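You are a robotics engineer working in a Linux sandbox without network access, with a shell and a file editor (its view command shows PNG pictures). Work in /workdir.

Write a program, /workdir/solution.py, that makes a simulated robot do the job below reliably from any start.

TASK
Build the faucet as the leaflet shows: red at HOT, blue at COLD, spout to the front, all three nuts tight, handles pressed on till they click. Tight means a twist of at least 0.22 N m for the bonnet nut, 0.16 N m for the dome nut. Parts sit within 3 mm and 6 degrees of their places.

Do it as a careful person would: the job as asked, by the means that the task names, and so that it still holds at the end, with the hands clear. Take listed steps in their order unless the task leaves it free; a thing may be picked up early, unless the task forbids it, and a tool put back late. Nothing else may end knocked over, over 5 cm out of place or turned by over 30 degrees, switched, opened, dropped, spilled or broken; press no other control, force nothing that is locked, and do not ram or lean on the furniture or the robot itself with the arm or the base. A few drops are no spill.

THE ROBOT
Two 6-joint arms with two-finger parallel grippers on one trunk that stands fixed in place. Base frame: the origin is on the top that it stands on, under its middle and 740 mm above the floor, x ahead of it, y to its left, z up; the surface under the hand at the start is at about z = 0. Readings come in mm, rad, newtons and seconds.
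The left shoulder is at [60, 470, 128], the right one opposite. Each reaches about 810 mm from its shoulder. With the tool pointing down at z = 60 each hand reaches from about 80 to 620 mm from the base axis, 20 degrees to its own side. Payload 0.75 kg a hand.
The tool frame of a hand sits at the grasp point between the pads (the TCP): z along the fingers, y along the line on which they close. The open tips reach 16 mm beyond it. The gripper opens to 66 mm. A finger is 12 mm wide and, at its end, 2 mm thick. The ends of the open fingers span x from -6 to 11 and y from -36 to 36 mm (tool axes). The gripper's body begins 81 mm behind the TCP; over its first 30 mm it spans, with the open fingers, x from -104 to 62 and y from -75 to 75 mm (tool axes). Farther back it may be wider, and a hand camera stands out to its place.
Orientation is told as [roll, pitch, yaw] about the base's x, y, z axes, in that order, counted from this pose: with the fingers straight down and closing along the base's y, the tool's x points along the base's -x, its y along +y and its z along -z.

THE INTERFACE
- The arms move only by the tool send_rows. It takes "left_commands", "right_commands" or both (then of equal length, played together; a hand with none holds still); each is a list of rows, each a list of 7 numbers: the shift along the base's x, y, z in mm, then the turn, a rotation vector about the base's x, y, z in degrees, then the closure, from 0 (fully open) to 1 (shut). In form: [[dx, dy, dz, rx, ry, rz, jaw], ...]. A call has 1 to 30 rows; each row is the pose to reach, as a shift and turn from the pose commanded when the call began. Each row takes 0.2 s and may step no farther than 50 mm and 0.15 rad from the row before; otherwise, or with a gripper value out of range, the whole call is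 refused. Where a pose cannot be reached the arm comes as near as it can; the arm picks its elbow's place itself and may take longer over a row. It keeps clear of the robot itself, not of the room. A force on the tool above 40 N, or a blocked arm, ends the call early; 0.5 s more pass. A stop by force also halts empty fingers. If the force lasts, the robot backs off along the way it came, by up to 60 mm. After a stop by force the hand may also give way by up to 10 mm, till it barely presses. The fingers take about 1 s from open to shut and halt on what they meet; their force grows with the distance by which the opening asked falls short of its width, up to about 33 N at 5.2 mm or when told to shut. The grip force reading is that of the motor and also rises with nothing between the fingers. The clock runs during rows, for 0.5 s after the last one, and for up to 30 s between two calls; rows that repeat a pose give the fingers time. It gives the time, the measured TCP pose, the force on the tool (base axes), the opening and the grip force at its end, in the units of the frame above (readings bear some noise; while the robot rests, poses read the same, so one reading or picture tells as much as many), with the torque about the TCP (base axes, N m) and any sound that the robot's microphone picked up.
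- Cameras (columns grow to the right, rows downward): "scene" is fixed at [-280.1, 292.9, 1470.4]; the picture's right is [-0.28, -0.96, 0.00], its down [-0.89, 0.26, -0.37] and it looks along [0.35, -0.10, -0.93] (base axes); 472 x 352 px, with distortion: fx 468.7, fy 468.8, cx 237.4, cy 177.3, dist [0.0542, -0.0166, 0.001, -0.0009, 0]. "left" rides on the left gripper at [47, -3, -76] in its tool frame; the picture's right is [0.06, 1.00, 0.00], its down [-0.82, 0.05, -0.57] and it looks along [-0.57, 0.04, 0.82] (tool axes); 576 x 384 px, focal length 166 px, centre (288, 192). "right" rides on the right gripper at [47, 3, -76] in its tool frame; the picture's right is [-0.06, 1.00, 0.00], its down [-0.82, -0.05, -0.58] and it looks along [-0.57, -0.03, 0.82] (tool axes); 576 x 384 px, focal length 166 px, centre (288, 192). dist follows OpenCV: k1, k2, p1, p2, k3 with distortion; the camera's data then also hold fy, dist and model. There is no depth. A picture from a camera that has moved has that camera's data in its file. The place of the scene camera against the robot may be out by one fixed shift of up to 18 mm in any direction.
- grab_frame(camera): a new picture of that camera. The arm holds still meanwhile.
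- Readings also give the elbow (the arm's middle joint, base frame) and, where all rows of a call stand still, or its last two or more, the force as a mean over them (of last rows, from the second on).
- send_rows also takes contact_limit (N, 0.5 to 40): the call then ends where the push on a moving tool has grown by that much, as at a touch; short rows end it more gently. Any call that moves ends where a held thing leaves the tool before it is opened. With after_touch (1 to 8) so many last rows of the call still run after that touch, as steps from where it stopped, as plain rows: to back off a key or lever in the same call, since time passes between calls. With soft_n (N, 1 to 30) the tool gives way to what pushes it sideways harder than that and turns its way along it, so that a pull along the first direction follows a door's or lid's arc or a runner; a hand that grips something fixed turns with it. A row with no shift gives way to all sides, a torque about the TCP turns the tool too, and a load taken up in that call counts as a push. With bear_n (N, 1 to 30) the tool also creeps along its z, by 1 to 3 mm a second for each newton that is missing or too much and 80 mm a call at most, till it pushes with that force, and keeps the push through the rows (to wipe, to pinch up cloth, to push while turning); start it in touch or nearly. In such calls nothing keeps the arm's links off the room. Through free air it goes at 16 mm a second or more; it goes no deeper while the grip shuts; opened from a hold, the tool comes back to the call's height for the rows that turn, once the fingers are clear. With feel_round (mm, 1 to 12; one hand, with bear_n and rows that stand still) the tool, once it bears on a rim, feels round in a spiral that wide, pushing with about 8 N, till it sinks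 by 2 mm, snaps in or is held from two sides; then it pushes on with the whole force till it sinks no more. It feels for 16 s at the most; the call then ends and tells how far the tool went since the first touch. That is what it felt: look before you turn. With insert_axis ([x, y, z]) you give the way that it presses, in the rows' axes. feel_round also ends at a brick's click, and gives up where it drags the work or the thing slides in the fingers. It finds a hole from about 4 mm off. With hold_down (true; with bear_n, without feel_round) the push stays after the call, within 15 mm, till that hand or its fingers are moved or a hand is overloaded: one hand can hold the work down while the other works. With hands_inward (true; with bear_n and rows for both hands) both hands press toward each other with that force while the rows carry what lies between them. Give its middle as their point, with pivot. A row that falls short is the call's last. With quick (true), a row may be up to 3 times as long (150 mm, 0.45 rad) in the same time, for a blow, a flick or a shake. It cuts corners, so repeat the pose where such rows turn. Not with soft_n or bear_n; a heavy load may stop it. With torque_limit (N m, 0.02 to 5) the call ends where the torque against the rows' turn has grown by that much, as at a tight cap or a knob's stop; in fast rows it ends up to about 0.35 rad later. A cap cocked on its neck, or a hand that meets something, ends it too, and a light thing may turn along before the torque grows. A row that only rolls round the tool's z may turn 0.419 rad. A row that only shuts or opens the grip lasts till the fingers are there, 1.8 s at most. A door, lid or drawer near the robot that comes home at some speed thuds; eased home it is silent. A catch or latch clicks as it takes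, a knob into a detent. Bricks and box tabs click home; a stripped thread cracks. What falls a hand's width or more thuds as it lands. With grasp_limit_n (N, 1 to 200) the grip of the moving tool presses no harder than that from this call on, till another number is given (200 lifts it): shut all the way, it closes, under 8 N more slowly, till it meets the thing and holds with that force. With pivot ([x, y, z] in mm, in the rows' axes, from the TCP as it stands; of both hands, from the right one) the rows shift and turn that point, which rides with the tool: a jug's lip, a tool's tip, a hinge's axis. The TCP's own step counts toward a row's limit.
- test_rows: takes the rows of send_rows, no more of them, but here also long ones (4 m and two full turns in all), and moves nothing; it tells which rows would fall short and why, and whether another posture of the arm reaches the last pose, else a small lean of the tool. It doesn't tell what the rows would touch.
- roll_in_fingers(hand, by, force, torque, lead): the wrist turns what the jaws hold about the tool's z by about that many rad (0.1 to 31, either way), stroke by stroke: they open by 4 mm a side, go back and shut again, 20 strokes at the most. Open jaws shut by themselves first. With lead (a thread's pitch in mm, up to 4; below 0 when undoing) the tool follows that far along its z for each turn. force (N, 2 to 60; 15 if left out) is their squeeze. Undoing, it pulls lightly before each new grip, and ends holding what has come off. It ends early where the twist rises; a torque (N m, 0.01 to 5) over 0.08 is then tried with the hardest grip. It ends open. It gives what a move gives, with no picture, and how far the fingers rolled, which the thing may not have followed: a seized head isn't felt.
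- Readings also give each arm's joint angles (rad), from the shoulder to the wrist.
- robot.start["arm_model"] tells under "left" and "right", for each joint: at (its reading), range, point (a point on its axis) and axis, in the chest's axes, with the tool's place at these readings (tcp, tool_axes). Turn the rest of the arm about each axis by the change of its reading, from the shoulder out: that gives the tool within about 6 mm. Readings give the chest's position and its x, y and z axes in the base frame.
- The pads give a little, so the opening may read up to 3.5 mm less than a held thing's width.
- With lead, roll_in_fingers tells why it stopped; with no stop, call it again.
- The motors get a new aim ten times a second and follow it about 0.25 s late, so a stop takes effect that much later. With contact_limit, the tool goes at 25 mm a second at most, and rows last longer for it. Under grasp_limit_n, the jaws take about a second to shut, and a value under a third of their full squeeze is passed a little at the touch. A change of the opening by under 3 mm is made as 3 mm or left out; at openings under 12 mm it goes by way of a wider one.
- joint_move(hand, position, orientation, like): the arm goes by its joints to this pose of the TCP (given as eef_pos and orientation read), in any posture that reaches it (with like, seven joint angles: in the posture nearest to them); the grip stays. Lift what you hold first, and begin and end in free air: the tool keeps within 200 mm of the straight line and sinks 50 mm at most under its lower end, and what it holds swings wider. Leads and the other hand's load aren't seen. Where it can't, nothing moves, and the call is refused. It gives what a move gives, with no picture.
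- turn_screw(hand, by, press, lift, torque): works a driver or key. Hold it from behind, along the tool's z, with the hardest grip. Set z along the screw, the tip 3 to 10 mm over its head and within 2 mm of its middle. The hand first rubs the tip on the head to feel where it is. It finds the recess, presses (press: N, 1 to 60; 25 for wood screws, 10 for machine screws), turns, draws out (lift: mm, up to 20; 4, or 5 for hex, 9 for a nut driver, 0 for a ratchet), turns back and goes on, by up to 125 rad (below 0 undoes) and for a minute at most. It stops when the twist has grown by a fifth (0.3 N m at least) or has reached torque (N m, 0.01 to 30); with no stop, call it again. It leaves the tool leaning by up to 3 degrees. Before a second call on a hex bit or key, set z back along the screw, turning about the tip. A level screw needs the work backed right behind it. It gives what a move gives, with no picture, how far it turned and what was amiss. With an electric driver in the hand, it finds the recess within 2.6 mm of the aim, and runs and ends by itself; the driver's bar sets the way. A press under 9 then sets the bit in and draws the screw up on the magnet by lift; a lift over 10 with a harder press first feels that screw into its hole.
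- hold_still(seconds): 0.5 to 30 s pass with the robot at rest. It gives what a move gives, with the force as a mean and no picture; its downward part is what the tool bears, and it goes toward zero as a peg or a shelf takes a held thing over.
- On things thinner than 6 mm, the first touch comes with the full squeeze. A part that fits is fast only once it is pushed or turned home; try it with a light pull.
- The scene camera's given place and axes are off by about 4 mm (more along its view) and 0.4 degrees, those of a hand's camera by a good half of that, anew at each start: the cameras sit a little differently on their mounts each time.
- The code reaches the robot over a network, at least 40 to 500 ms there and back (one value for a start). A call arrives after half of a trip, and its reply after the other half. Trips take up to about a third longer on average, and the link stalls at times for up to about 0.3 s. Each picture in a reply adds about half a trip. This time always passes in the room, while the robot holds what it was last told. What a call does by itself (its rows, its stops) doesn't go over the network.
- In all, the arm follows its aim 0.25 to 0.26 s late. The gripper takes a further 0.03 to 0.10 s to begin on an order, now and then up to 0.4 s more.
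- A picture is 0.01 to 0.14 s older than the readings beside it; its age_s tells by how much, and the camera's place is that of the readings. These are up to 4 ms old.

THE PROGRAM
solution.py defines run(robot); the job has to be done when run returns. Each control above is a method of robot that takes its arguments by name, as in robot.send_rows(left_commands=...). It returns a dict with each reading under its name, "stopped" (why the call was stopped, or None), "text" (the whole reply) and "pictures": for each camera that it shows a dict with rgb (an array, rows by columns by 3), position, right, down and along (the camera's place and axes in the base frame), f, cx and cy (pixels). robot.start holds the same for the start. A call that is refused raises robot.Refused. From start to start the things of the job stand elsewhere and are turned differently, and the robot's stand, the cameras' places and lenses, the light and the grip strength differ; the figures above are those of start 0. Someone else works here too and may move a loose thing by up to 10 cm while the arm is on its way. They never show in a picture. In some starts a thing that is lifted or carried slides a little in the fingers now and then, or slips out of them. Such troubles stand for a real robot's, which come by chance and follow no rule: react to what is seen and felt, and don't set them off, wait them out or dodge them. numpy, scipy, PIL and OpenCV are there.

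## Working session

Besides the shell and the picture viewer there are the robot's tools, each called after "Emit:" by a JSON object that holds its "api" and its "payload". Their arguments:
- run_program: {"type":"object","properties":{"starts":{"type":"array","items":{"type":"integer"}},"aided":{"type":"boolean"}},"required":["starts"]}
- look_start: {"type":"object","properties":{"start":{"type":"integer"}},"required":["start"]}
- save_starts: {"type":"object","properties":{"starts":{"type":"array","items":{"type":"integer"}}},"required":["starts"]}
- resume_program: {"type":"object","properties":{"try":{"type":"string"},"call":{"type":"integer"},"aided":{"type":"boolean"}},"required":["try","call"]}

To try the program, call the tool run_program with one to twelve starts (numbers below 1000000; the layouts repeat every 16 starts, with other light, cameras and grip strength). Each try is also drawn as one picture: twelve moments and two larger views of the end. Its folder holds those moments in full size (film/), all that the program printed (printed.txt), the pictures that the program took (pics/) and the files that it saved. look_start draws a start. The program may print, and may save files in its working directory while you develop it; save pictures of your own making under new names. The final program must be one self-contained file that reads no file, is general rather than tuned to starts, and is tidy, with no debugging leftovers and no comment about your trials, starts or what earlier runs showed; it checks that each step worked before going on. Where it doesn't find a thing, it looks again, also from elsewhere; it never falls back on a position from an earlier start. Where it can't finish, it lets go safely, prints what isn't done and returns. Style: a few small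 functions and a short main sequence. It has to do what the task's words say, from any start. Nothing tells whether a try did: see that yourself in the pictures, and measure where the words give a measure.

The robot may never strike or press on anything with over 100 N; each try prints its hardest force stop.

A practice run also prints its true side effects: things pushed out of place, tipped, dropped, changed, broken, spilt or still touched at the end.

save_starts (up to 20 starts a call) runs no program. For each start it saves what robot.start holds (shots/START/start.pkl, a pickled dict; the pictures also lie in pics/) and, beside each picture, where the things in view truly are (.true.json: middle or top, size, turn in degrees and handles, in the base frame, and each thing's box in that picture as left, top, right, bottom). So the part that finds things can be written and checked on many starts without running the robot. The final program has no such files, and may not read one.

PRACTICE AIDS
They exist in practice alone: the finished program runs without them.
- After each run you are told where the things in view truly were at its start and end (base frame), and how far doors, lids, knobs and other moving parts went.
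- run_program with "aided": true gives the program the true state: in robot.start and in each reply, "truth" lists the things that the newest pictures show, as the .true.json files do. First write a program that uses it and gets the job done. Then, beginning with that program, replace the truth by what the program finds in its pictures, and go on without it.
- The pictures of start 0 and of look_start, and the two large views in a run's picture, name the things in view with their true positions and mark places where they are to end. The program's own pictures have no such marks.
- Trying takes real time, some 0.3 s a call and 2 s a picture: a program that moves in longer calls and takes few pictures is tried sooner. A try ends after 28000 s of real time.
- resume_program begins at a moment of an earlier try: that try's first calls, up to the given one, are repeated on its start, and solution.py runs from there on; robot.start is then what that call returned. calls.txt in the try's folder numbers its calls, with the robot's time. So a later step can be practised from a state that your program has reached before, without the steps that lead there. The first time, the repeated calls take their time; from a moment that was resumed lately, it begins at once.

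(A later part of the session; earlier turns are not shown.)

Emit:
{"api": "run_program", "payload": {"starts": [352,353,354,356,357,358,359,361,362,363,366,367]}}

```text
start 352: the program ran to its end; ended at 1702 s after 774 calls; force stops 0; side effects: none; picture: runs/035_start352/film.png
truly, at the start (base frame, mm): faucet base middle [120.0, 200.0, 63.0], turned 90.0 degrees; hot cartridge middle [197.0, 444.0, 24.0], turned 103.0 degrees; bell cover middle [280.0, 123.0, 14.0], turned 150.0 degrees; cold cartridge middle [267.0, 229.0, 24.0], turned -117.0 degrees; bell cover middle [363.0, 165.0, 14.0], turned -69.0 degrees; bearing ring middle [230.0, 490.0, 22.0], turned -102.0 degrees; swivel spout middle [338.0, 621.0, 16.0], turned -175.0 degrees; bonnet nut middle [144.0, -8.0, 8.0], turned -96.0 degrees; hot handle middle [449.0, -138.0, 13.0], turned -71.0 degrees; bonnet nut middle [337.0, -152.0, 8.0], turned -121.0 degrees; cold handle middle [355.0, -31.0, 13.0], turned -9.0 degrees; dome nut middle [534.0, -36.0, 11.0], turned -76.0 degrees; slotted lid middle [409.0, -513.0, 13.0], turned -88.0 degrees; mesh lid middle [409.0, -423.0, 13.0], turned -87.0 degrees; small-parts cup middle [389.0, -330.0, 50.0], turned -92.0 degrees; carrier frame middle [259.0, -550.0, 18.0], turned -90.0 degrees
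truly, at the end (base frame, mm): faucet base middle [115.0, 205.0, 63.0], turned 90.0 degrees; bell cover middle [114.0, 308.0, 74.0], turned 59.0 degrees; bell cover middle [115.0, 104.0, 74.0], turned 144.0 degrees; swivel spout middle [206.0, 205.0, 113.0], turned 90.0 degrees; hot handle middle [115.0, 104.0, 105.0], turned 89.0 degrees; cold handle middle [115.0, 307.0, 105.0], turned -89.0 degrees; dome nut middle [115.0, 205.0, 125.0], turned 176.0 degrees; small-parts cup middle [389.0, -330.0, 50.0], turned -92.0 degrees; faucet parts board middle [325.0, 505.0, 25.0], turned -102.0 degrees; cutlery cup middle [249.0, -330.0, 50.0], turned -88.0 degrees; mesh lid middle [409.0, -423.0, 13.0], turned -87.0 degrees; slotted lid middle [409.0, -513.0, 13.0], turned -88.0 degrees; cutlery cup middle [389.0, -232.0, 50.0], turned -93.0 degrees; carrier frame middle [259.0, -550.0, 18.0], turned -90.0 degrees; cutlery cup middle [249.0, -232.0, 50.0], turned -89.0 degrees; carrier leaflet middle [628.0, -550.0, 133.0], turned -90.0 degrees
Mishap with the bonnet nut: it is no longer where it was
The faucet is built.

start 353: the program ran to its end; ended at 1298 s after 679 calls; force stops 0; side effects: none; picture: runs/035_start353/film.png
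truly, at the start (base frame, mm): faucet base middle [352.0, 167.0, 63.0], turned -91.0 degrees; hot cartridge middle [255.0, 241.0, 24.0], turned 83.0 degrees; bell cover middle [242.0, 2.0, 14.0], turned 92.0 degrees; cold cartridge middle [444.0, 239.0, 24.0], turned -21.0 degrees; bell cover middle [140.0, 77.0, 14.0], turned 10.0 degrees; bearing ring middle [257.0, 459.0, 22.0], turned -105.0 degrees; swivel spout middle [373.0, 505.0, 57.0], turned -105.0 degrees; bonnet nut middle [148.0, -31.0, 8.0], turned -44.0 degrees; hot handle middle [483.0, -163.0, 13.0], turned -54.0 degrees; bonnet nut middle [221.0, -146.0, 8.0], turned -113.0 degrees; cold handle middle [328.0, -91.0, 13.0], turned -2.0 degrees; dome nut middle [478.0, -29.0, 11.0], turned -105.0 degrees; small-parts cup middle [389.0, -380.0, 50.0], turned -92.0 degrees; mesh lid middle [409.0, -473.0, 13.0], turned -87.0 degrees; slotted lid middle [409.0, -563.0, 13.0], turned -88.0 degrees; cutlery cup middle [249.0, -380.0, 50.0], turned -88.0 degrees
truly, at the end (base frame, mm): faucet base middle [348.0, 168.0, 63.0], turned -91.0 degrees; bell cover middle [346.0, 67.0, 74.0], turned -44.0 degrees; bell cover middle [349.0, 271.0, 74.0], turned 113.0 degrees; swivel spout middle [256.0, 169.0, 113.0], turned -90.0 degrees; hot handle middle [349.0, 270.0, 105.0], turned -91.0 degrees; cold handle middle [347.0, 66.0, 105.0], turned -90.0 degrees; dome nut middle [348.0, 168.0, 125.0], turned 91.0 degrees; small-parts cup middle [389.0, -380.0, 50.0], turned -92.0 degrees; cutlery cup middle [249.0, -380.0, 50.0], turned -88.0 degrees; faucet parts board middle [353.0, 469.0, 25.0], turned -105.0 degrees; mesh lid middle [409.0, -473.0, 13.0], turned -87.0 degrees; cutlery cup middle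 [389.0, -282.0, 50.0], turned -93.0 degrees; cutlery cup middle [249.0, -282.0, 50.0], turned -89.0 degrees; slotted lid middle [409.0, -563.0, 13.0], turned -88.0 degrees; carrier frame middle [259.0, -600.0, 18.0], turned -90.0 degrees; carrier leaflet middle [628.0, -600.0, 133.0], turned -90.0 degrees
Mishap with the bell cover: it is no longer where it was
The faucet is built.

start 354: the program ran to its end; ended at 1569 s after 686 calls; force stops 0; side effects: none; picture: runs/035_start354/film.png
truly, at the start (base frame, mm): faucet base middle [113.0, 257.0, 63.0], turned 5.0 degrees; hot cartridge middle [204.0, 410.0, 36.0], turned 32.0 degrees; bell cover middle [270.0, 87.0, 14.0], turned 142.0 degrees; cold cartridge middle [481.0, 107.0, 24.0], turned 55.0 degrees; bell cover middle [171.0, 122.0, 14.0], turned 149.0 degrees; bearing ring middle [253.0, 403.0, 22.0], turned -96.0 degrees; swivel spout middle [339.0, 366.0, 39.0], turned 8.0 degrees; bonnet nut middle [338.0, -38.0, 8.0], turned 94.0 degrees; hot handle middle [451.0, -159.0, 13.0], turned -70.0 degrees; bonnet nut middle [136.0, -145.0, 8.0], turned 35.0 degrees; cold handle middle [428.0, -22.0, 13.0], turned -55.0 degrees; dome nut middle [543.0, -69.0, 11.0], turned -81.0 degrees; small-parts cup middle [389.0, -380.0, 50.0], turned -92.0 degrees; mesh lid middle [409.0, -473.0, 13.0], turned -87.0 degrees; slotted lid middle [409.0, -563.0, 13.0], turned -88.0 degrees; cutlery cup middle [249.0, -380.0, 50.0], turned -88.0 degrees
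truly, at the end (base frame, mm): faucet base middle [113.0, 263.0, 63.0], turned 4.0 degrees; bell cover middle [213.0, 270.0, 74.0], turned -2.0 degrees; bell cover middle [11.0, 256.0, 74.0], turned 34.0 degrees; swivel spout middle [118.0, 172.0, 113.0], turned 3.0 degrees; hot handle middle [12.0, 256.0, 105.0], turned 96.0 degrees; cold handle middle [214.0, 271.0, 105.0], turned 94.0 degrees; dome nut middle [113.0, 263.0, 125.0], turned -24.0 degrees; small-parts cup middle [389.0, -380.0, 50.0], turned -92.0 degrees; cutlery cup middle [249.0, -380.0, 50.0], turned -88.0 degrees; faucet parts board middle [344.0, 430.0, 25.0], turned -96.0 degrees; mesh lid middle [409.0, -473.0, 13.0], turned -87.0 degrees; cutlery cup middle [389.0, -282.0, 50.0], turned -93.0 degrees; cutlery cup middle [249.0, -282.0, 50.0], turned -89.0 degrees; slotted lid middle [409.0, -563.0, 13.0], turned -88.0 degrees; carrier frame middle [259.0, -600.0, 18.0], turned -90.0 degrees; carrier leaflet middle [628.0, -600.0, 133.0], turned -90.0 degrees
Mishap with the bell cover: stopped in row 6 (left hand): the held thing left the tool; the commanded pose is now the measured one
Mishap with the dome nut: it is no longer where it was
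The faucet is built.

start 356: the program ran to its end; ended at 1747 s after 732 calls; force stops 0; side effects: none; picture: runs/035_start356/film.png
truly, at the start (base frame, mm): faucet base middle [330.0, 147.0, 63.0], turned -96.0 degrees; hot cartridge middle [170.0, 150.0, 24.0], turned -38.0 degrees; bell cover middle [457.0, 190.0, 14.0], turned -5.0 degrees; cold cartridge middle [338.0, 313.0, 9.0], turned -109.0 degrees; bell cover middle [190.0, 13.0, 14.0], turned -44.0 degrees; bearing ring middle [273.0, 372.0, 22.0], turned -75.0 degrees; swivel spout middle [350.0, 470.0, 57.0], turned -75.0 degrees; bonnet nut middle [319.0, -42.0, 8.0], turned -94.0 degrees; hot handle middle [294.0, -157.0, 13.0], turned -76.0 degrees; bonnet nut middle [196.0, -77.0, 8.0], turned -60.0 degrees; cold handle middle [455.0, -56.0, 13.0], turned -111.0 degrees; dome nut middle [488.0, -141.0, 11.0], turned -117.0 degrees; small-parts cup middle [389.0, -380.0, 50.0], turned -92.0 degrees; mesh lid middle [409.0, -473.0, 13.0], turned -87.0 degrees; slotted lid middle [409.0, -563.0, 13.0], turned -88.0 degrees; cutlery cup middle [249.0, -380.0, 50.0], turned -88.0 degrees
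truly, at the end (base frame, mm): faucet base middle [322.0, 151.0, 63.0], turned -97.0 degrees; bell cover middle [333.0, 253.0, 74.0], turned -39.0 degrees; bell cover middle [309.0, 50.0, 74.0], turned -141.0 degrees; swivel spout middle [230.0, 161.0, 113.0], turned -97.0 degrees; hot handle middle [334.0, 252.0, 105.0], turned 83.0 degrees; cold handle middle [309.0, 50.0, 105.0], turned -97.0 degrees; dome nut middle [322.0, 151.0, 125.0], turned 142.0 degrees; small-parts cup middle [389.0, -380.0, 50.0], turned -92.0 degrees; cutlery cup middle [249.0, -380.0, 50.0], turned -88.0 degrees; faucet parts board middle [351.0, 429.0, 25.0], turned -75.0 degrees; mesh lid middle [409.0, -473.0, 13.0], turned -87.0 degrees; cutlery cup middle [389.0, -282.0, 50.0], turned -93.0 degrees; cutlery cup middle [249.0, -282.0, 50.0], turned -89.0 degrees; slotted lid middle [409.0, -563.0, 13.0], turned -88.0 degrees; carrier frame middle [259.0, -600.0, 18.0], turned -90.0 degrees; carrier leaflet middle [628.0, -600.0, 133.0], turned -90.0 degrees
Mishap with the cold cartridge: stopped in row 6 (left hand): the held thing left the tool; the commanded pose is now the measured one
Mishap with the hot handle: it is no longer where it was
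The faucet is built.

start 357: the program ran to its end; ended at 1229 s after 668 calls; force stops 0; side effects: none; picture: runs/035_start357/film.png
truly, at the start (base frame, mm): faucet base middle [356.0, 152.0, 63.0], turned -91.0 degrees; hot cartridge middle [184.0, 266.0, 24.0], turned 94.0 degrees; bell cover middle [173.0, 156.0, 14.0], turned 169.0 degrees; cold cartridge middle [244.0, 155.0, 24.0], turned 130.0 degrees; bell cover middle [244.0, 30.0, 14.0], turned 87.0 degrees; bearing ring middle [261.0, 405.0, 22.0], turned -80.0 degrees; swivel spout middle [346.0, 495.0, 57.0], turned -80.0 degrees; bonnet nut middle [159.0, -28.0, 8.0], turned 38.0 degrees; hot handle middle [444.0, -181.0, 13.0], turned -80.0 degrees; bonnet nut middle [257.0, -77.0, 8.0], turned -70.0 degrees; cold handle middle [338.0, -92.0, 13.0], turned -37.0 degrees; dome nut middle [539.0, -80.0, 11.0], turned -83.0 degrees; small-parts cup middle [389.0, -380.0, 50.0], turned -92.0 degrees; mesh lid middle [409.0, -473.0, 13.0], turned -87.0 degrees; slotted lid middle [409.0, -563.0, 13.0], turned -88.0 degrees; cutlery cup middle [249.0, -380.0, 50.0], turned -88.0 degrees
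truly, at the end (base frame, mm): faucet base middle [352.0, 153.0, 63.0], turned -90.0 degrees; bell cover middle [352.0, 254.0, 74.0], turned -86.0 degrees; bell cover middle [351.0, 51.0, 74.0], turned -19.0 degrees; swivel spout middle [261.0, 154.0, 113.0], turned -91.0 degrees; hot handle middle [353.0, 254.0, 105.0], turned -90.0 degrees; cold handle middle [352.0, 51.0, 105.0], turned -89.0 degrees; dome nut middle [352.0, 153.0, 125.0], turned -145.0 degrees; small-parts cup middle [389.0, -380.0, 50.0], turned -92.0 degrees; cutlery cup middle [249.0, -380.0, 50.0], turned -88.0 degrees; faucet parts board middle [343.0, 454.0, 25.0], turned -80.0 degrees; mesh lid middle [409.0, -473.0, 13.0], turned -87.0 degrees; cutlery cup middle [389.0, -282.0, 50.0], turned -93.0 degrees; cutlery cup middle [249.0, -282.0, 50.0], turned -89.0 degrees; slotted lid middle [409.0, -563.0, 13.0], turned -88.0 degrees; carrier frame middle [259.0, -600.0, 18.0], turned -90.0 degrees; carrier leaflet middle [628.0, -600.0, 133.0], turned -90.0 degrees
Mishap with the dome nut: it is no longer where it was
The faucet is built.

start 358: the program ran to its end; ended at 1019 s after 535 calls; force stops 0; side effects: none; picture: runs/035_start358/film.png
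truly, at the start (base frame, mm): faucet base middle [396.0, 167.0, 63.0], turned 75.0 degrees; hot cartridge middle [461.0, 406.0, 36.0], turned -142.0 degrees; bell cover middle [210.0, 148.0, 14.0], turned -140.0 degrees; cold cartridge middle [176.0, 330.0, 24.0], turned 126.0 degrees; bell cover middle [113.0, 46.0, 14.0], turned -121.0 degrees; bearing ring middle [255.0, 443.0, 22.0], turned -99.0 degrees; swivel spout middle [364.0, 502.0, 57.0], turned -99.0 degrees; bonnet nut middle [233.0, 47.0, 8.0], turned -86.0 degrees; hot handle middle [469.0, -187.0, 13.0], turned -48.0 degrees; bonnet nut middle [199.0, -175.0, 8.0], turned -66.0 degrees; cold handle middle [311.0, -94.0, 13.0], turned 176.0 degrees; dome nut middle [522.0, -94.0, 11.0], turned -127.0 degrees; small-parts cup middle [389.0, -380.0, 50.0], turned -92.0 degrees; mesh lid middle [409.0, -473.0, 13.0], turned -87.0 degrees; slotted lid middle [409.0, -563.0, 13.0], turned -88.0 degrees; cutlery cup middle [249.0, -380.0, 50.0], turned -88.0 degrees
truly, at the end (base frame, mm): faucet base middle [373.0, 183.0, 63.0], turned 78.0 degrees; hot cartridge middle [352.0, 83.0, 84.0], turned 162.0 degrees; bell cover middle [353.0, 83.0, 74.0], turned 144.0 degrees; cold cartridge middle [395.0, 282.0, 84.0], turned 52.0 degrees; bell cover middle [395.0, 281.0, 74.0], turned 60.0 degrees; bearing ring middle [373.0, 183.0, 68.0], turned 117.0 degrees; swivel spout middle [465.0, 172.0, 113.0], turned 84.0 degrees; hot handle middle [469.0, -187.0, 13.0], turned -48.0 degrees; cold handle middle [311.0, -94.0, 13.0], turned 176.0 degrees; dome nut middle [522.0, -94.0, 11.0], turned -127.0 degrees; small-parts cup middle [389.0, -380.0, 50.0], turned -92.0 degrees; cutlery cup middle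 [249.0, -380.0, 50.0], turned -88.0 degrees; faucet parts board middle [348.0, 464.0, 25.0], turned -99.0 degrees; mesh lid middle [409.0, -473.0, 13.0], turned -87.0 degrees; cutlery cup middle [389.0, -282.0, 50.0], turned -93.0 degrees; cutlery cup middle [249.0, -282.0, 50.0], turned -89.0 degrees
Mishap with the bell cover: it is no longer where it was
Stopped: the spout does not go home. Not done: spout, dome nut, hot handle, cold handle.

start 359: the program ran to its end; ended at 1426 s after 724 calls; force stops 0; side effects: none; picture: runs/035_start359/film.png
truly, at the start (base frame, mm): faucet base middle [340.0, 119.0, 63.0], turned 96.0 degrees; hot cartridge middle [343.0, 510.0, 24.0], turned 21.0 degrees; bell cover middle [463.0, 8.0, 14.0], turned -2.0 degrees; cold cartridge middle [420.0, 353.0, 36.0], turned -153.0 degrees; bell cover middle [220.0, 45.0, 14.0], turned -107.0 degrees; bearing ring middle [226.0, 366.0, 22.0], turned -91.0 degrees; swivel spout middle [327.0, 439.0, 57.0], turned -91.0 degrees; bonnet nut middle [151.0, -8.0, 8.0], turned -99.0 degrees; hot handle middle [349.0, -213.0, 13.0], turned -104.0 degrees; bonnet nut middle [160.0, -86.0, 8.0], turned 32.0 degrees; cold handle middle [433.0, -144.0, 13.0], turned 0.0 degrees; dome nut middle [514.0, -186.0, 11.0], turned -94.0 degrees; small-parts cup middle [389.0, -430.0, 50.0], turned -92.0 degrees; mesh lid middle [409.0, -523.0, 13.0], turned -87.0 degrees; cutlery cup middle [389.0, -332.0, 50.0], turned -93.0 degrees; cutlery cup middle [249.0, -430.0, 50.0], turned -88.0 degrees
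truly, at the end (base frame, mm): faucet base middle [329.0, 122.0, 63.0], turned 95.0 degrees; bell cover middle [319.0, 224.0, 74.0], turned -40.0 degrees; bell cover middle [337.0, 22.0, 74.0], turned 155.0 degrees; swivel spout middle [420.0, 129.0, 113.0], turned 94.0 degrees; hot handle middle [338.0, 21.0, 105.0], turned 5.0 degrees; cold handle middle [319.0, 224.0, 105.0], turned 95.0 degrees; dome nut middle [329.0, 122.0, 125.0], turned -70.0 degrees; small-parts cup middle [389.0, -430.0, 50.0], turned -92.0 degrees; cutlery cup middle [249.0, -430.0, 50.0], turned -88.0 degrees; cutlery cup middle [389.0, -332.0, 50.0], turned -93.0 degrees; faucet parts board middle [317.0, 399.0, 25.0], turned -91.0 degrees; cutlery cup middle [249.0, -332.0, 50.0], turned -89.0 degrees; mesh lid middle [409.0, -523.0, 13.0], turned -87.0 degrees; slotted lid middle [409.0, -613.0, 13.0], turned -88.0 degrees; carrier frame middle [259.0, -650.0, 18.0], turned -90.0 degrees; carrier leaflet middle [628.0, -650.0, 133.0], turned -90.0 degrees
The faucet is built.

start 361: the program ran to its end; ended at 1582 s after 720 calls; force stops 0; side effects: none; picture: runs/035_start361/film.png
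truly, at the start (base frame, mm): faucet base middle [396.0, 156.0, 63.0], turned -90.0 degrees; hot cartridge middle [170.0, 259.0, 24.0], turned -16.0 degrees; bell cover middle [248.0, 126.0, 14.0], turned 74.0 degrees; cold cartridge middle [306.0, 300.0, 9.0], turned -53.0 degrees; bell cover middle [138.0, 87.0, 14.0], turned 77.0 degrees; bearing ring middle [247.0, 386.0, 22.0], turned -88.0 degrees; swivel spout middle [344.0, 464.0, 57.0], turned -88.0 degrees; bonnet nut middle [285.0, 39.0, 8.0], turned -173.0 degrees; hot handle middle [418.0, -160.0, 13.0], turned -84.0 degrees; bonnet nut middle [224.0, -112.0, 8.0], turned 22.0 degrees; cold handle middle [335.0, -90.0, 13.0], turned -12.0 degrees; dome nut middle [588.0, -73.0, 11.0], turned -105.0 degrees; small-parts cup middle [389.0, -380.0, 50.0], turned -92.0 degrees; mesh lid middle [409.0, -473.0, 13.0], turned -87.0 degrees; slotted lid middle [409.0, -563.0, 13.0], turned -88.0 degrees; cutlery cup middle [249.0, -380.0, 50.0], turned -88.0 degrees
truly, at the end (base frame, mm): faucet base middle [392.0, 157.0, 63.0], turned -91.0 degrees; bell cover middle [392.0, 259.0, 74.0], turned 178.0 degrees; bell cover middle [390.0, 56.0, 74.0], turned 150.0 degrees; swivel spout middle [300.0, 158.0, 113.0], turned -90.0 degrees; hot handle middle [393.0, 259.0, 105.0], turned -90.0 degrees; cold handle middle [391.0, 56.0, 105.0], turned 0.0 degrees; dome nut middle [392.0, 157.0, 125.0], turned -110.0 degrees; small-parts cup middle [389.0, -380.0, 50.0], turned -92.0 degrees; cutlery cup middle [249.0, -380.0, 50.0], turned -88.0 degrees; faucet parts board middle [336.0, 424.0, 25.0], turned -88.0 degrees; mesh lid middle [409.0, -473.0, 13.0], turned -87.0 degrees; cutlery cup middle [389.0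, -282.0, 50.0], turned -93.0 degrees; cutlery cup middle [249.0, -282.0, 50.0], turned -89.0 degrees; slotted lid middle [409.0, -563.0, 13.0], turned -88.0 degrees; carrier frame middle [259.0, -600.0, 18.0], turned -90.0 degrees; carrier leaflet middle [628.0, -600.0, 133.0], turned -90.0 degrees
The faucet is built.

start 362: the program ran to its end; ended at 1591 s after 755 calls; force stops 0; side effects: none; picture: runs/035_start362/film.png
truly, at the start (base frame, mm): faucet base middle [219.0, 152.0, 63.0], turned 175.0 degrees; hot cartridge middle [419.0, 295.0, 24.0], turned -171.0 degrees; bell cover middle [283.0, -84.0, 14.0], turned -75.0 degrees; cold cartridge middle [499.0, 59.0, 24.0], turned -115.0 degrees; bell cover middle [582.0, -118.0, 14.0], turned -102.0 degrees; bearing ring middle [266.0, 423.0, 22.0], turned -86.0 degrees; swivel spout middle [360.0, 504.0, 57.0], turned -86.0 degrees; bonnet nut middle [194.0, -73.0, 8.0], turned 103.0 degrees; hot handle middle [300.0, -187.0, 13.0], turned -93.0 degrees; bonnet nut middle [128.0, -70.0, 8.0], turned -82.0 degrees; cold handle middle [385.0, -64.0, 13.0], turned -30.0 degrees; dome nut middle [465.0, -107.0, 11.0], turned -92.0 degrees; small-parts cup middle [389.0, -380.0, 50.0], turned -92.0 degrees; mesh lid middle [409.0, -473.0, 13.0], turned -87.0 degrees; slotted lid middle [409.0, -563.0, 13.0], turned -88.0 degrees; cutlery cup middle [249.0, -380.0, 50.0], turned -88.0 degrees
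truly, at the end (base frame, mm): faucet base middle [218.0, 158.0, 63.0], turned 175.0 degrees; bell cover middle [319.0, 150.0, 74.0], turned -140.0 degrees; bell cover middle [117.0, 167.0, 74.0], turned -65.0 degrees; swivel spout middle [226.0, 250.0, 113.0], turned 175.0 degrees; hot handle middle [320.0, 150.0, 105.0], turned 86.0 degrees; cold handle middle [117.0, 167.0, 105.0], turned 85.0 degrees; dome nut middle [218.0, 158.0, 125.0], turned 33.0 degrees; small-parts cup middle [389.0, -380.0, 50.0], turned -92.0 degrees; cutlery cup middle [249.0, -380.0, 50.0], turned -88.0 degrees; faucet parts board middle [353.0, 463.0, 25.0], turned -86.0 degrees; mesh lid middle [409.0, -473.0, 13.0], turned -87.0 degrees; cutlery cup middle [389.0, -282.0, 50.0], turned -93.0 degrees; cutlery cup middle [249.0, -282.0, 50.0], turned -89.0 degrees; slotted lid middle [409.0, -563.0, 13.0], turned -88.0 degrees; carrier frame middle [259.0, -600.0, 18.0], turned -90.0 degrees; carrier leaflet middle [628.0, -600.0, 133.0], turned -90.0 degrees
Mishap with the bonnet nut: stopped in row 4 (left hand): the held thing left the tool; the commanded pose is now the measured one
The faucet is built.

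start 363: the program ran to its end; ended at 1427 s after 679 calls; force stops 0; side effects: none; picture: runs/035_start363/film.png
truly, at the start (base frame, mm): faucet base middle [382.0, 212.0, 63.0], turned -91.0 degrees; hot cartridge middle [470.0, 190.0, 24.0], turned -101.0 degrees; bell cover middle [254.0, 55.0, 14.0], turned 88.0 degrees; cold cartridge middle [216.0, 297.0, 24.0], turned -44.0 degrees; bell cover middle [145.0, 239.0, 14.0], turned 90.0 degrees; bearing ring middle [243.0, 449.0, 22.0], turned -98.0 degrees; swivel spout middle [352.0, 510.0, 57.0], turned -98.0 degrees; bonnet nut middle [138.0, 42.0, 8.0], turned -115.0 degrees; hot handle middle [351.0, -130.0, 13.0], turned -79.0 degrees; bonnet nut middle [185.0, -90.0, 8.0], turned -77.0 degrees; cold handle middle [393.0, -21.0, 13.0], turned -26.0 degrees; dome nut middle [477.0, -101.0, 11.0], turned -82.0 degrees; slotted lid middle [409.0, -513.0, 13.0], turned -88.0 degrees; mesh lid middle [409.0, -423.0, 13.0], turned -87.0 degrees; small-parts cup middle [389.0, -330.0, 50.0], turned -92.0 degrees; carrier frame middle [259.0, -550.0, 18.0], turned -90.0 degrees
truly, at the end (base frame, mm): faucet base middle [375.0, 213.0, 63.0], turned -93.0 degrees; bell cover middle [369.0, 112.0, 74.0], turned -35.0 degrees; bell cover middle [380.0, 315.0, 74.0], turned 55.0 degrees; swivel spout middle [283.0, 218.0, 113.0], turned -93.0 degrees; hot handle middle [380.0, 315.0, 105.0], turned -93.0 degrees; cold handle middle [370.0, 111.0, 105.0], turned 88.0 degrees; dome nut middle [375.0, 213.0, 125.0], turned -137.0 degrees; small-parts cup middle [389.0, -330.0, 50.0], turned -92.0 degrees; faucet parts board middle [337.0, 472.0, 25.0], turned -98.0 degrees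; mesh lid middle [409.0, -423.0, 13.0], turned -87.0 degrees; cutlery cup middle [249.0, -330.0, 50.0], turned -88.0 degrees; slotted lid middle [409.0, -513.0, 13.0], turned -88.0 degrees; cutlery cup middle [389.0, -232.0, 50.0], turned -93.0 degrees; carrier frame middle [259.0, -550.0, 18.0], turned -90.0 degrees; cutlery cup middle [249.0, -232.0, 50.0], turned -89.0 degrees; carrier leaflet middle [628.0, -550.0, 133.0], turned -90.0 degrees
Mishap with the hot handle: it is no longer where it was
The faucet is built.

start 366: the program ran to its end; ended at 1742 s after 764 calls; force stops 0; side effects: none; picture: runs/035_start366/film.png
truly, at the start (base frame, mm): faucet base middle [274.0, 179.0, 63.0], turned 97.0 degrees; hot cartridge middle [403.0, 135.0, 24.0], turned 82.0 degrees; bell cover middle [503.0, -188.0, 14.0], turned 121.0 degrees; cold cartridge middle [491.0, 420.0, 16.0], turned -82.0 degrees; bell cover middle [406.0, 53.0, 14.0], turned -23.0 degrees; bearing ring middle [236.0, 405.0, 22.0], turned -86.0 degrees; swivel spout middle [330.0, 486.0, 57.0], turned -86.0 degrees; bonnet nut middle [233.0, -94.0, 8.0], turned -68.0 degrees; hot handle middle [360.0, -178.0, 13.0], turned -74.0 degrees; bonnet nut middle [220.0, -206.0, 8.0], turned 40.0 degrees; cold handle middle [362.0, -61.0, 13.0], turned -9.0 degrees; dome nut middle [501.0, -77.0, 11.0], turned -88.0 degrees; small-parts cup middle [389.0, -380.0, 50.0], turned -92.0 degrees; mesh lid middle [409.0, -473.0, 13.0], turned -87.0 degrees; slotted lid middle [409.0, -563.0, 13.0], turned -88.0 degrees; cutlery cup middle [249.0, -380.0, 50.0], turned -88.0 degrees
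truly, at the end (base frame, mm): faucet base middle [262.0, 184.0, 63.0], turned 98.0 degrees; bell cover middle [248.0, 285.0, 74.0], turned -96.0 degrees; bell cover middle [275.0, 84.0, 74.0], turned -136.0 degrees; swivel spout middle [353.0, 196.0, 113.0], turned 98.0 degrees; hot handle middle [276.0, 83.0, 105.0], turned 7.0 degrees; cold handle middle [248.0, 285.0, 105.0], turned -82.0 degrees; dome nut middle [262.0, 184.0, 125.0], turned 132.0 degrees; small-parts cup middle [389.0, -380.0, 50.0], turned -92.0 degrees; cutlery cup middle [249.0, -380.0, 50.0], turned -88.0 degrees; faucet parts board middle [322.0, 446.0, 25.0], turned -86.0 degrees; mesh lid middle [409.0, -473.0, 13.0], turned -87.0 degrees; cutlery cup middle [389.0, -282.0, 50.0], turned -93.0 degrees; cutlery cup middle [249.0, -282.0, 50.0], turned -89.0 degrees; slotted lid middle [409.0, -563.0, 13.0], turned -88.0 degrees; carrier frame middle [259.0, -600.0, 18.0], turned -90.0 degrees; carrier leaflet middle [628.0, -600.0, 133.0], turned -90.0 degrees
Mishap with the bonnet nut: it is no longer where it was
The faucet is built.

start 367: the program ran to its end; ended at 1596 s after 736 calls; force stops 0; side effects: none; picture: runs/035_start367/film.png
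truly, at the start (base frame, mm): faucet base middle [222.0, 56.0, 63.0], turned -179.0 degrees; hot cartridge middle [348.0, 210.0, 24.0], turned 17.0 degrees; bell cover middle [431.0, 147.0, 14.0], turned -153.0 degrees; cold cartridge middle [210.0, 485.0, 36.0], turned -12.0 degrees; bell cover middle [79.0, -88.0, 14.0], turned -142.0 degrees; bearing ring middle [254.0, 390.0, 22.0], turned -90.0 degrees; swivel spout middle [326.0, 580.0, 16.0], turned -161.0 degrees; bonnet nut middle [237.0, -48.0, 8.0], turned 165.0 degrees; hot handle middle [458.0, -185.0, 13.0], turned -75.0 degrees; bonnet nut middle [243.0, -196.0, 8.0], turned -97.0 degrees; cold handle middle [370.0, -66.0, 13.0], turned -45.0 degrees; dome nut middle [550.0, -135.0, 11.0], turned -61.0 degrees; small-parts cup middle [389.0, -380.0, 50.0], turned -92.0 degrees; mesh lid middle [409.0, -473.0, 13.0], turned -87.0 degrees; slotted lid middle [409.0, -563.0, 13.0], turned -88.0 degrees; cutlery cup middle [249.0, -380.0, 50.0], turned -88.0 degrees
truly, at the end (base frame, mm): faucet base middle [222.0, 53.0, 63.0], turned -177.0 degrees; bell cover middle [324.0, 59.0, 74.0], turned -30.0 degrees; bell cover middle [121.0, 47.0, 74.0], turned -139.0 degrees; swivel spout middle [217.0, 144.0, 113.0], turned -177.0 degrees; hot handle middle [324.0, 58.0, 105.0], turned 94.0 degrees; cold handle middle [120.0, 47.0, 105.0], turned -87.0 degrees; dome nut middle [222.0, 53.0, 125.0], turned -16.0 degrees; small-parts cup middle [389.0, -380.0, 50.0], turned -92.0 degrees; cutlery cup middle [249.0, -380.0, 50.0], turned -88.0 degrees; faucet parts board middle [344.0, 425.0, 25.0], turned -90.0 degrees; mesh lid middle [409.0, -473.0, 13.0], turned -87.0 degrees; cutlery cup middle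 [389.0, -282.0, 50.0], turned -93.0 degrees; cutlery cup middle [249.0, -282.0, 50.0], turned -89.0 degrees; slotted lid middle [409.0, -563.0, 13.0], turned -88.0 degrees; carrier frame middle [259.0, -600.0, 18.0], turned -90.0 degrees; carrier leaflet middle [628.0, -600.0, 133.0], turned -90.0 degrees
The faucet is built.
```

```bash
cd /workdir && cat unlog.py && cat /tmp/pl.py /tmp/sh.py && ls runs/035_start358 && tail -90 runs/035_start358/calls.txt | cut -c1-150; ls runs/035_start358/pics | tail -24
```

```text
"""views and world of an unlogged run (needs shots/START/start.pkl)"""
from off import *
import lib, json, os
lib.trace=lambda *a:None
def unlogged(run):
    s=int(run.split('_')[1]); d=f'/workdir/runs/{run.replace("_","_start")}/pics'
    rb=FakeRobot(pickle.load(open(f'/workdir/shots/{s}/start.pkl','rb'))); arms={k:Arm(rb,k) for k in('left','right')}
    def view(n,gap=66):
        f=glob.glob(f'{d}/{n:03d}_*.json')[0]; p=json.load(open(f)); p['rgb']=np.ascontiguousarray(cv2.imread(f[:-4]+'png')[...,::-1])
        a=arms[f.split('_')[-1][:-5]]; v=View(a,p); v.gap=gap; return v
    nums=sorted({int(os.path.basename(f).split('_')[0]) for f in glob.glob(d+'/*.json')}-{0})
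    views=[view(n) for n in nums[:18]]
    for a in arms.values():
        vs=[v for v in views if v.arm is a]; a.table_tint=table_tint(vs); a.white=white_level(vs)
    A=[arms['left'],arms['right']]; cache=f'/workdir/cal/u{run}.pkl'
    if not os.path.exists(cache):
        m=shared_rays(views); calibrate(A,views,m)
        large=[t.moved(shifted(t.pose,-t.at[2]*UP)) for t in (find_base(views),find_board(views))]
        large=calibrate(A,views,m,large,((0.003,4),(0.002,2),(0.002,1)))
        pickle.dump(([a.errors for a in A],[t.pose for t in large]),open(cache,'wb'))
    E,P=pickle.load(open(cache,'rb'))
    for a,e in zip(A,E): a.errors=e
    for v in views: v.locate()
    return World(A,views,Thing('base',P[0]),Thing('board',P[1])),view
import json,glob,os,sys
run,a,b=sys.argv[1],float(sys.argv[2]),float(sys.argv[3])
calls=[l.split() for l in open(f'runs/{run}/calls.txt') if l[0].isdigit()]
g=[c for c in calls if c[3]=='grab_frame']
P=sorted(f for f in glob.glob(f'runs/{run}/pics/*.json') if not os.path.basename(f).startswith('000'))
print(len(g),len(P))
for c,f in zip(g,P):
    if a<float(c[1])<b:
        j=json.load(open(f)); print(c[0],c[1],os.path.basename(f),j['position'],j['along'])
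import sys,cv2,glob,numpy as np
run,out=sys.argv[1:3]; ims=[]
for n in sys.argv[3:]:
    f=glob.glob(f'/workdir/runs/{run}/pics/{n}_*.png')[0]; im=cv2.resize(cv2.imread(f),(480,320)); cv2.putText(im,n,(5,25),0,.9,(0,255,255),2); ims.append(im)
while len(ims)%3: ims.append(ims[0]*0)
cv2.imwrite(f'/workdir/v/{out}.png',np.vstack([np.hstack(ims[i:i+3]) for i in range(0,len(ims),3)]))
calls.txt
film
film.png
pics
printed.txt
solution.py
446 882.6 s grab_frame
447 885.0 s send_rows
448 885.1 s grab_frame
449 887.5 s send_rows
450 887.6 s grab_frame
451 891.3 s send_rows
452 892.8 s send_rows
453 893.0 s grab_frame
454 895.5 s send_rows
455 895.6 s grab_frame
456 898.2 s send_rows
457 898.4 s grab_frame
458 899.6 s grab_frame
459 901.9 s send_rows
460 903.4 s send_rows
461 905.3 s send_rows
462 906.6 s send_rows
463 906.8 s grab_frame
464 912.9 s send_rows
465 914.0 s send_rows
466 915.3 s send_rows
467 916.4 s send_rows
468 917.4 s send_rows
469 918.5 s send_rows
470 919.6 s send_rows
471 920.6 s send_rows
472 921.7 s send_rows
473 923.4 s send_rows
474 925.0 s send_rows
475 925.1 s grab_frame
476 931.3 s send_rows
477 932.4 s send_rows
478 933.6 s send_rows
479 934.9 s send_rows
480 936.0 s send_rows
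481 937.1 s send_rows
482 938.1 s send_rows
483 939.2 s send_rows
484 940.9 s send_rows
485 942.5 s send_rows
486 942.6 s grab_frame
487 948.6 s send_rows
488 949.7 s send_rows
489 950.9 s send_rows
490 952.2 s send_rows
491 953.3 s send_rows
492 954.4 s send_rows
493 955.4 s send_rows
494 956.5 s send_rows
495 957.6 s send_rows
496 959.4 s send_rows
497 961.0 s send_rows
498 961.2 s grab_frame
499 966.9 s send_rows
500 968.0 s send_rows
501 969.2 s send_rows
502 970.5 s send_rows
503 971.6 s send_rows
504 972.7 s send_rows
505 973.7 s send_rows
506 974.8 s send_rows
507 976.5 s send_rows
508 978.0 s send_rows
509 978.2 s grab_frame
510 983.8 s send_rows
511 985.0 s send_rows
512 986.3 s send_rows
513 987.3 s send_rows
514 988.4 s send_rows
515 989.5 s send_rows
516 990.6 s send_rows
517 991.6 s send_rows
518 992.7 s send_rows
519 993.8 s send_rows
520 994.8 s send_rows
521 995.9 s send_rows
522 997.0 s send_rows
523 998.0 s send_rows
524 999.4 s send_rows
525 1000.5 s send_rows
526 1001.7 s send_rows
527 1002.8 s send_rows
528 1003.9 s send_rows
529 1004.9 s send_rows
530 1006.0 s send_rows
531 1007.1 s send_rows
532 1008.1 s send_rows
533 1010.4 s send_rows
534 1016.8 s send_rows
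535 1018.8 s send_rows
493_left.json
493_left.png
495_left.json
495_left.png
497_left.json
497_left.png
500_left.json
500_left.png
502_left.json
502_left.png
504_left.json
504_left.png
505_left.json
505_left.png
510_left.json
510_left.png
522_left.json
522_left.png
534_left.json
534_left.png
546_left.json
546_left.png
557_left.json
557_left.png
```

View /workdir/runs/035_start358/film.png

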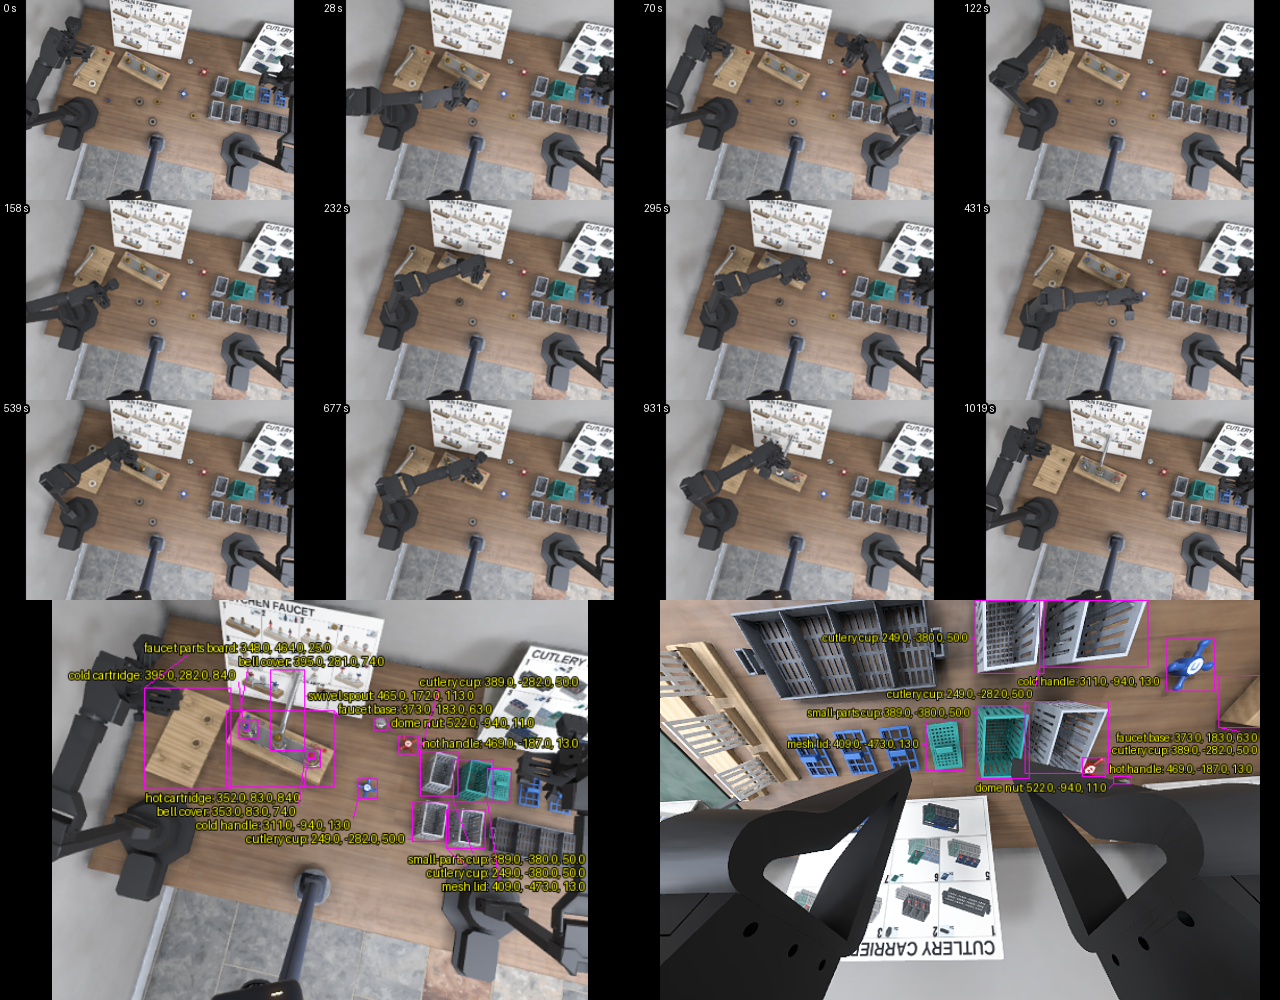

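Emit:
{"api": "save_starts", "payload": {"starts": [358]}}

```text
shots/358: start.pkl, pics/000_scene.true.json, pics/000_right.true.json, pics/000_left.true.json
```

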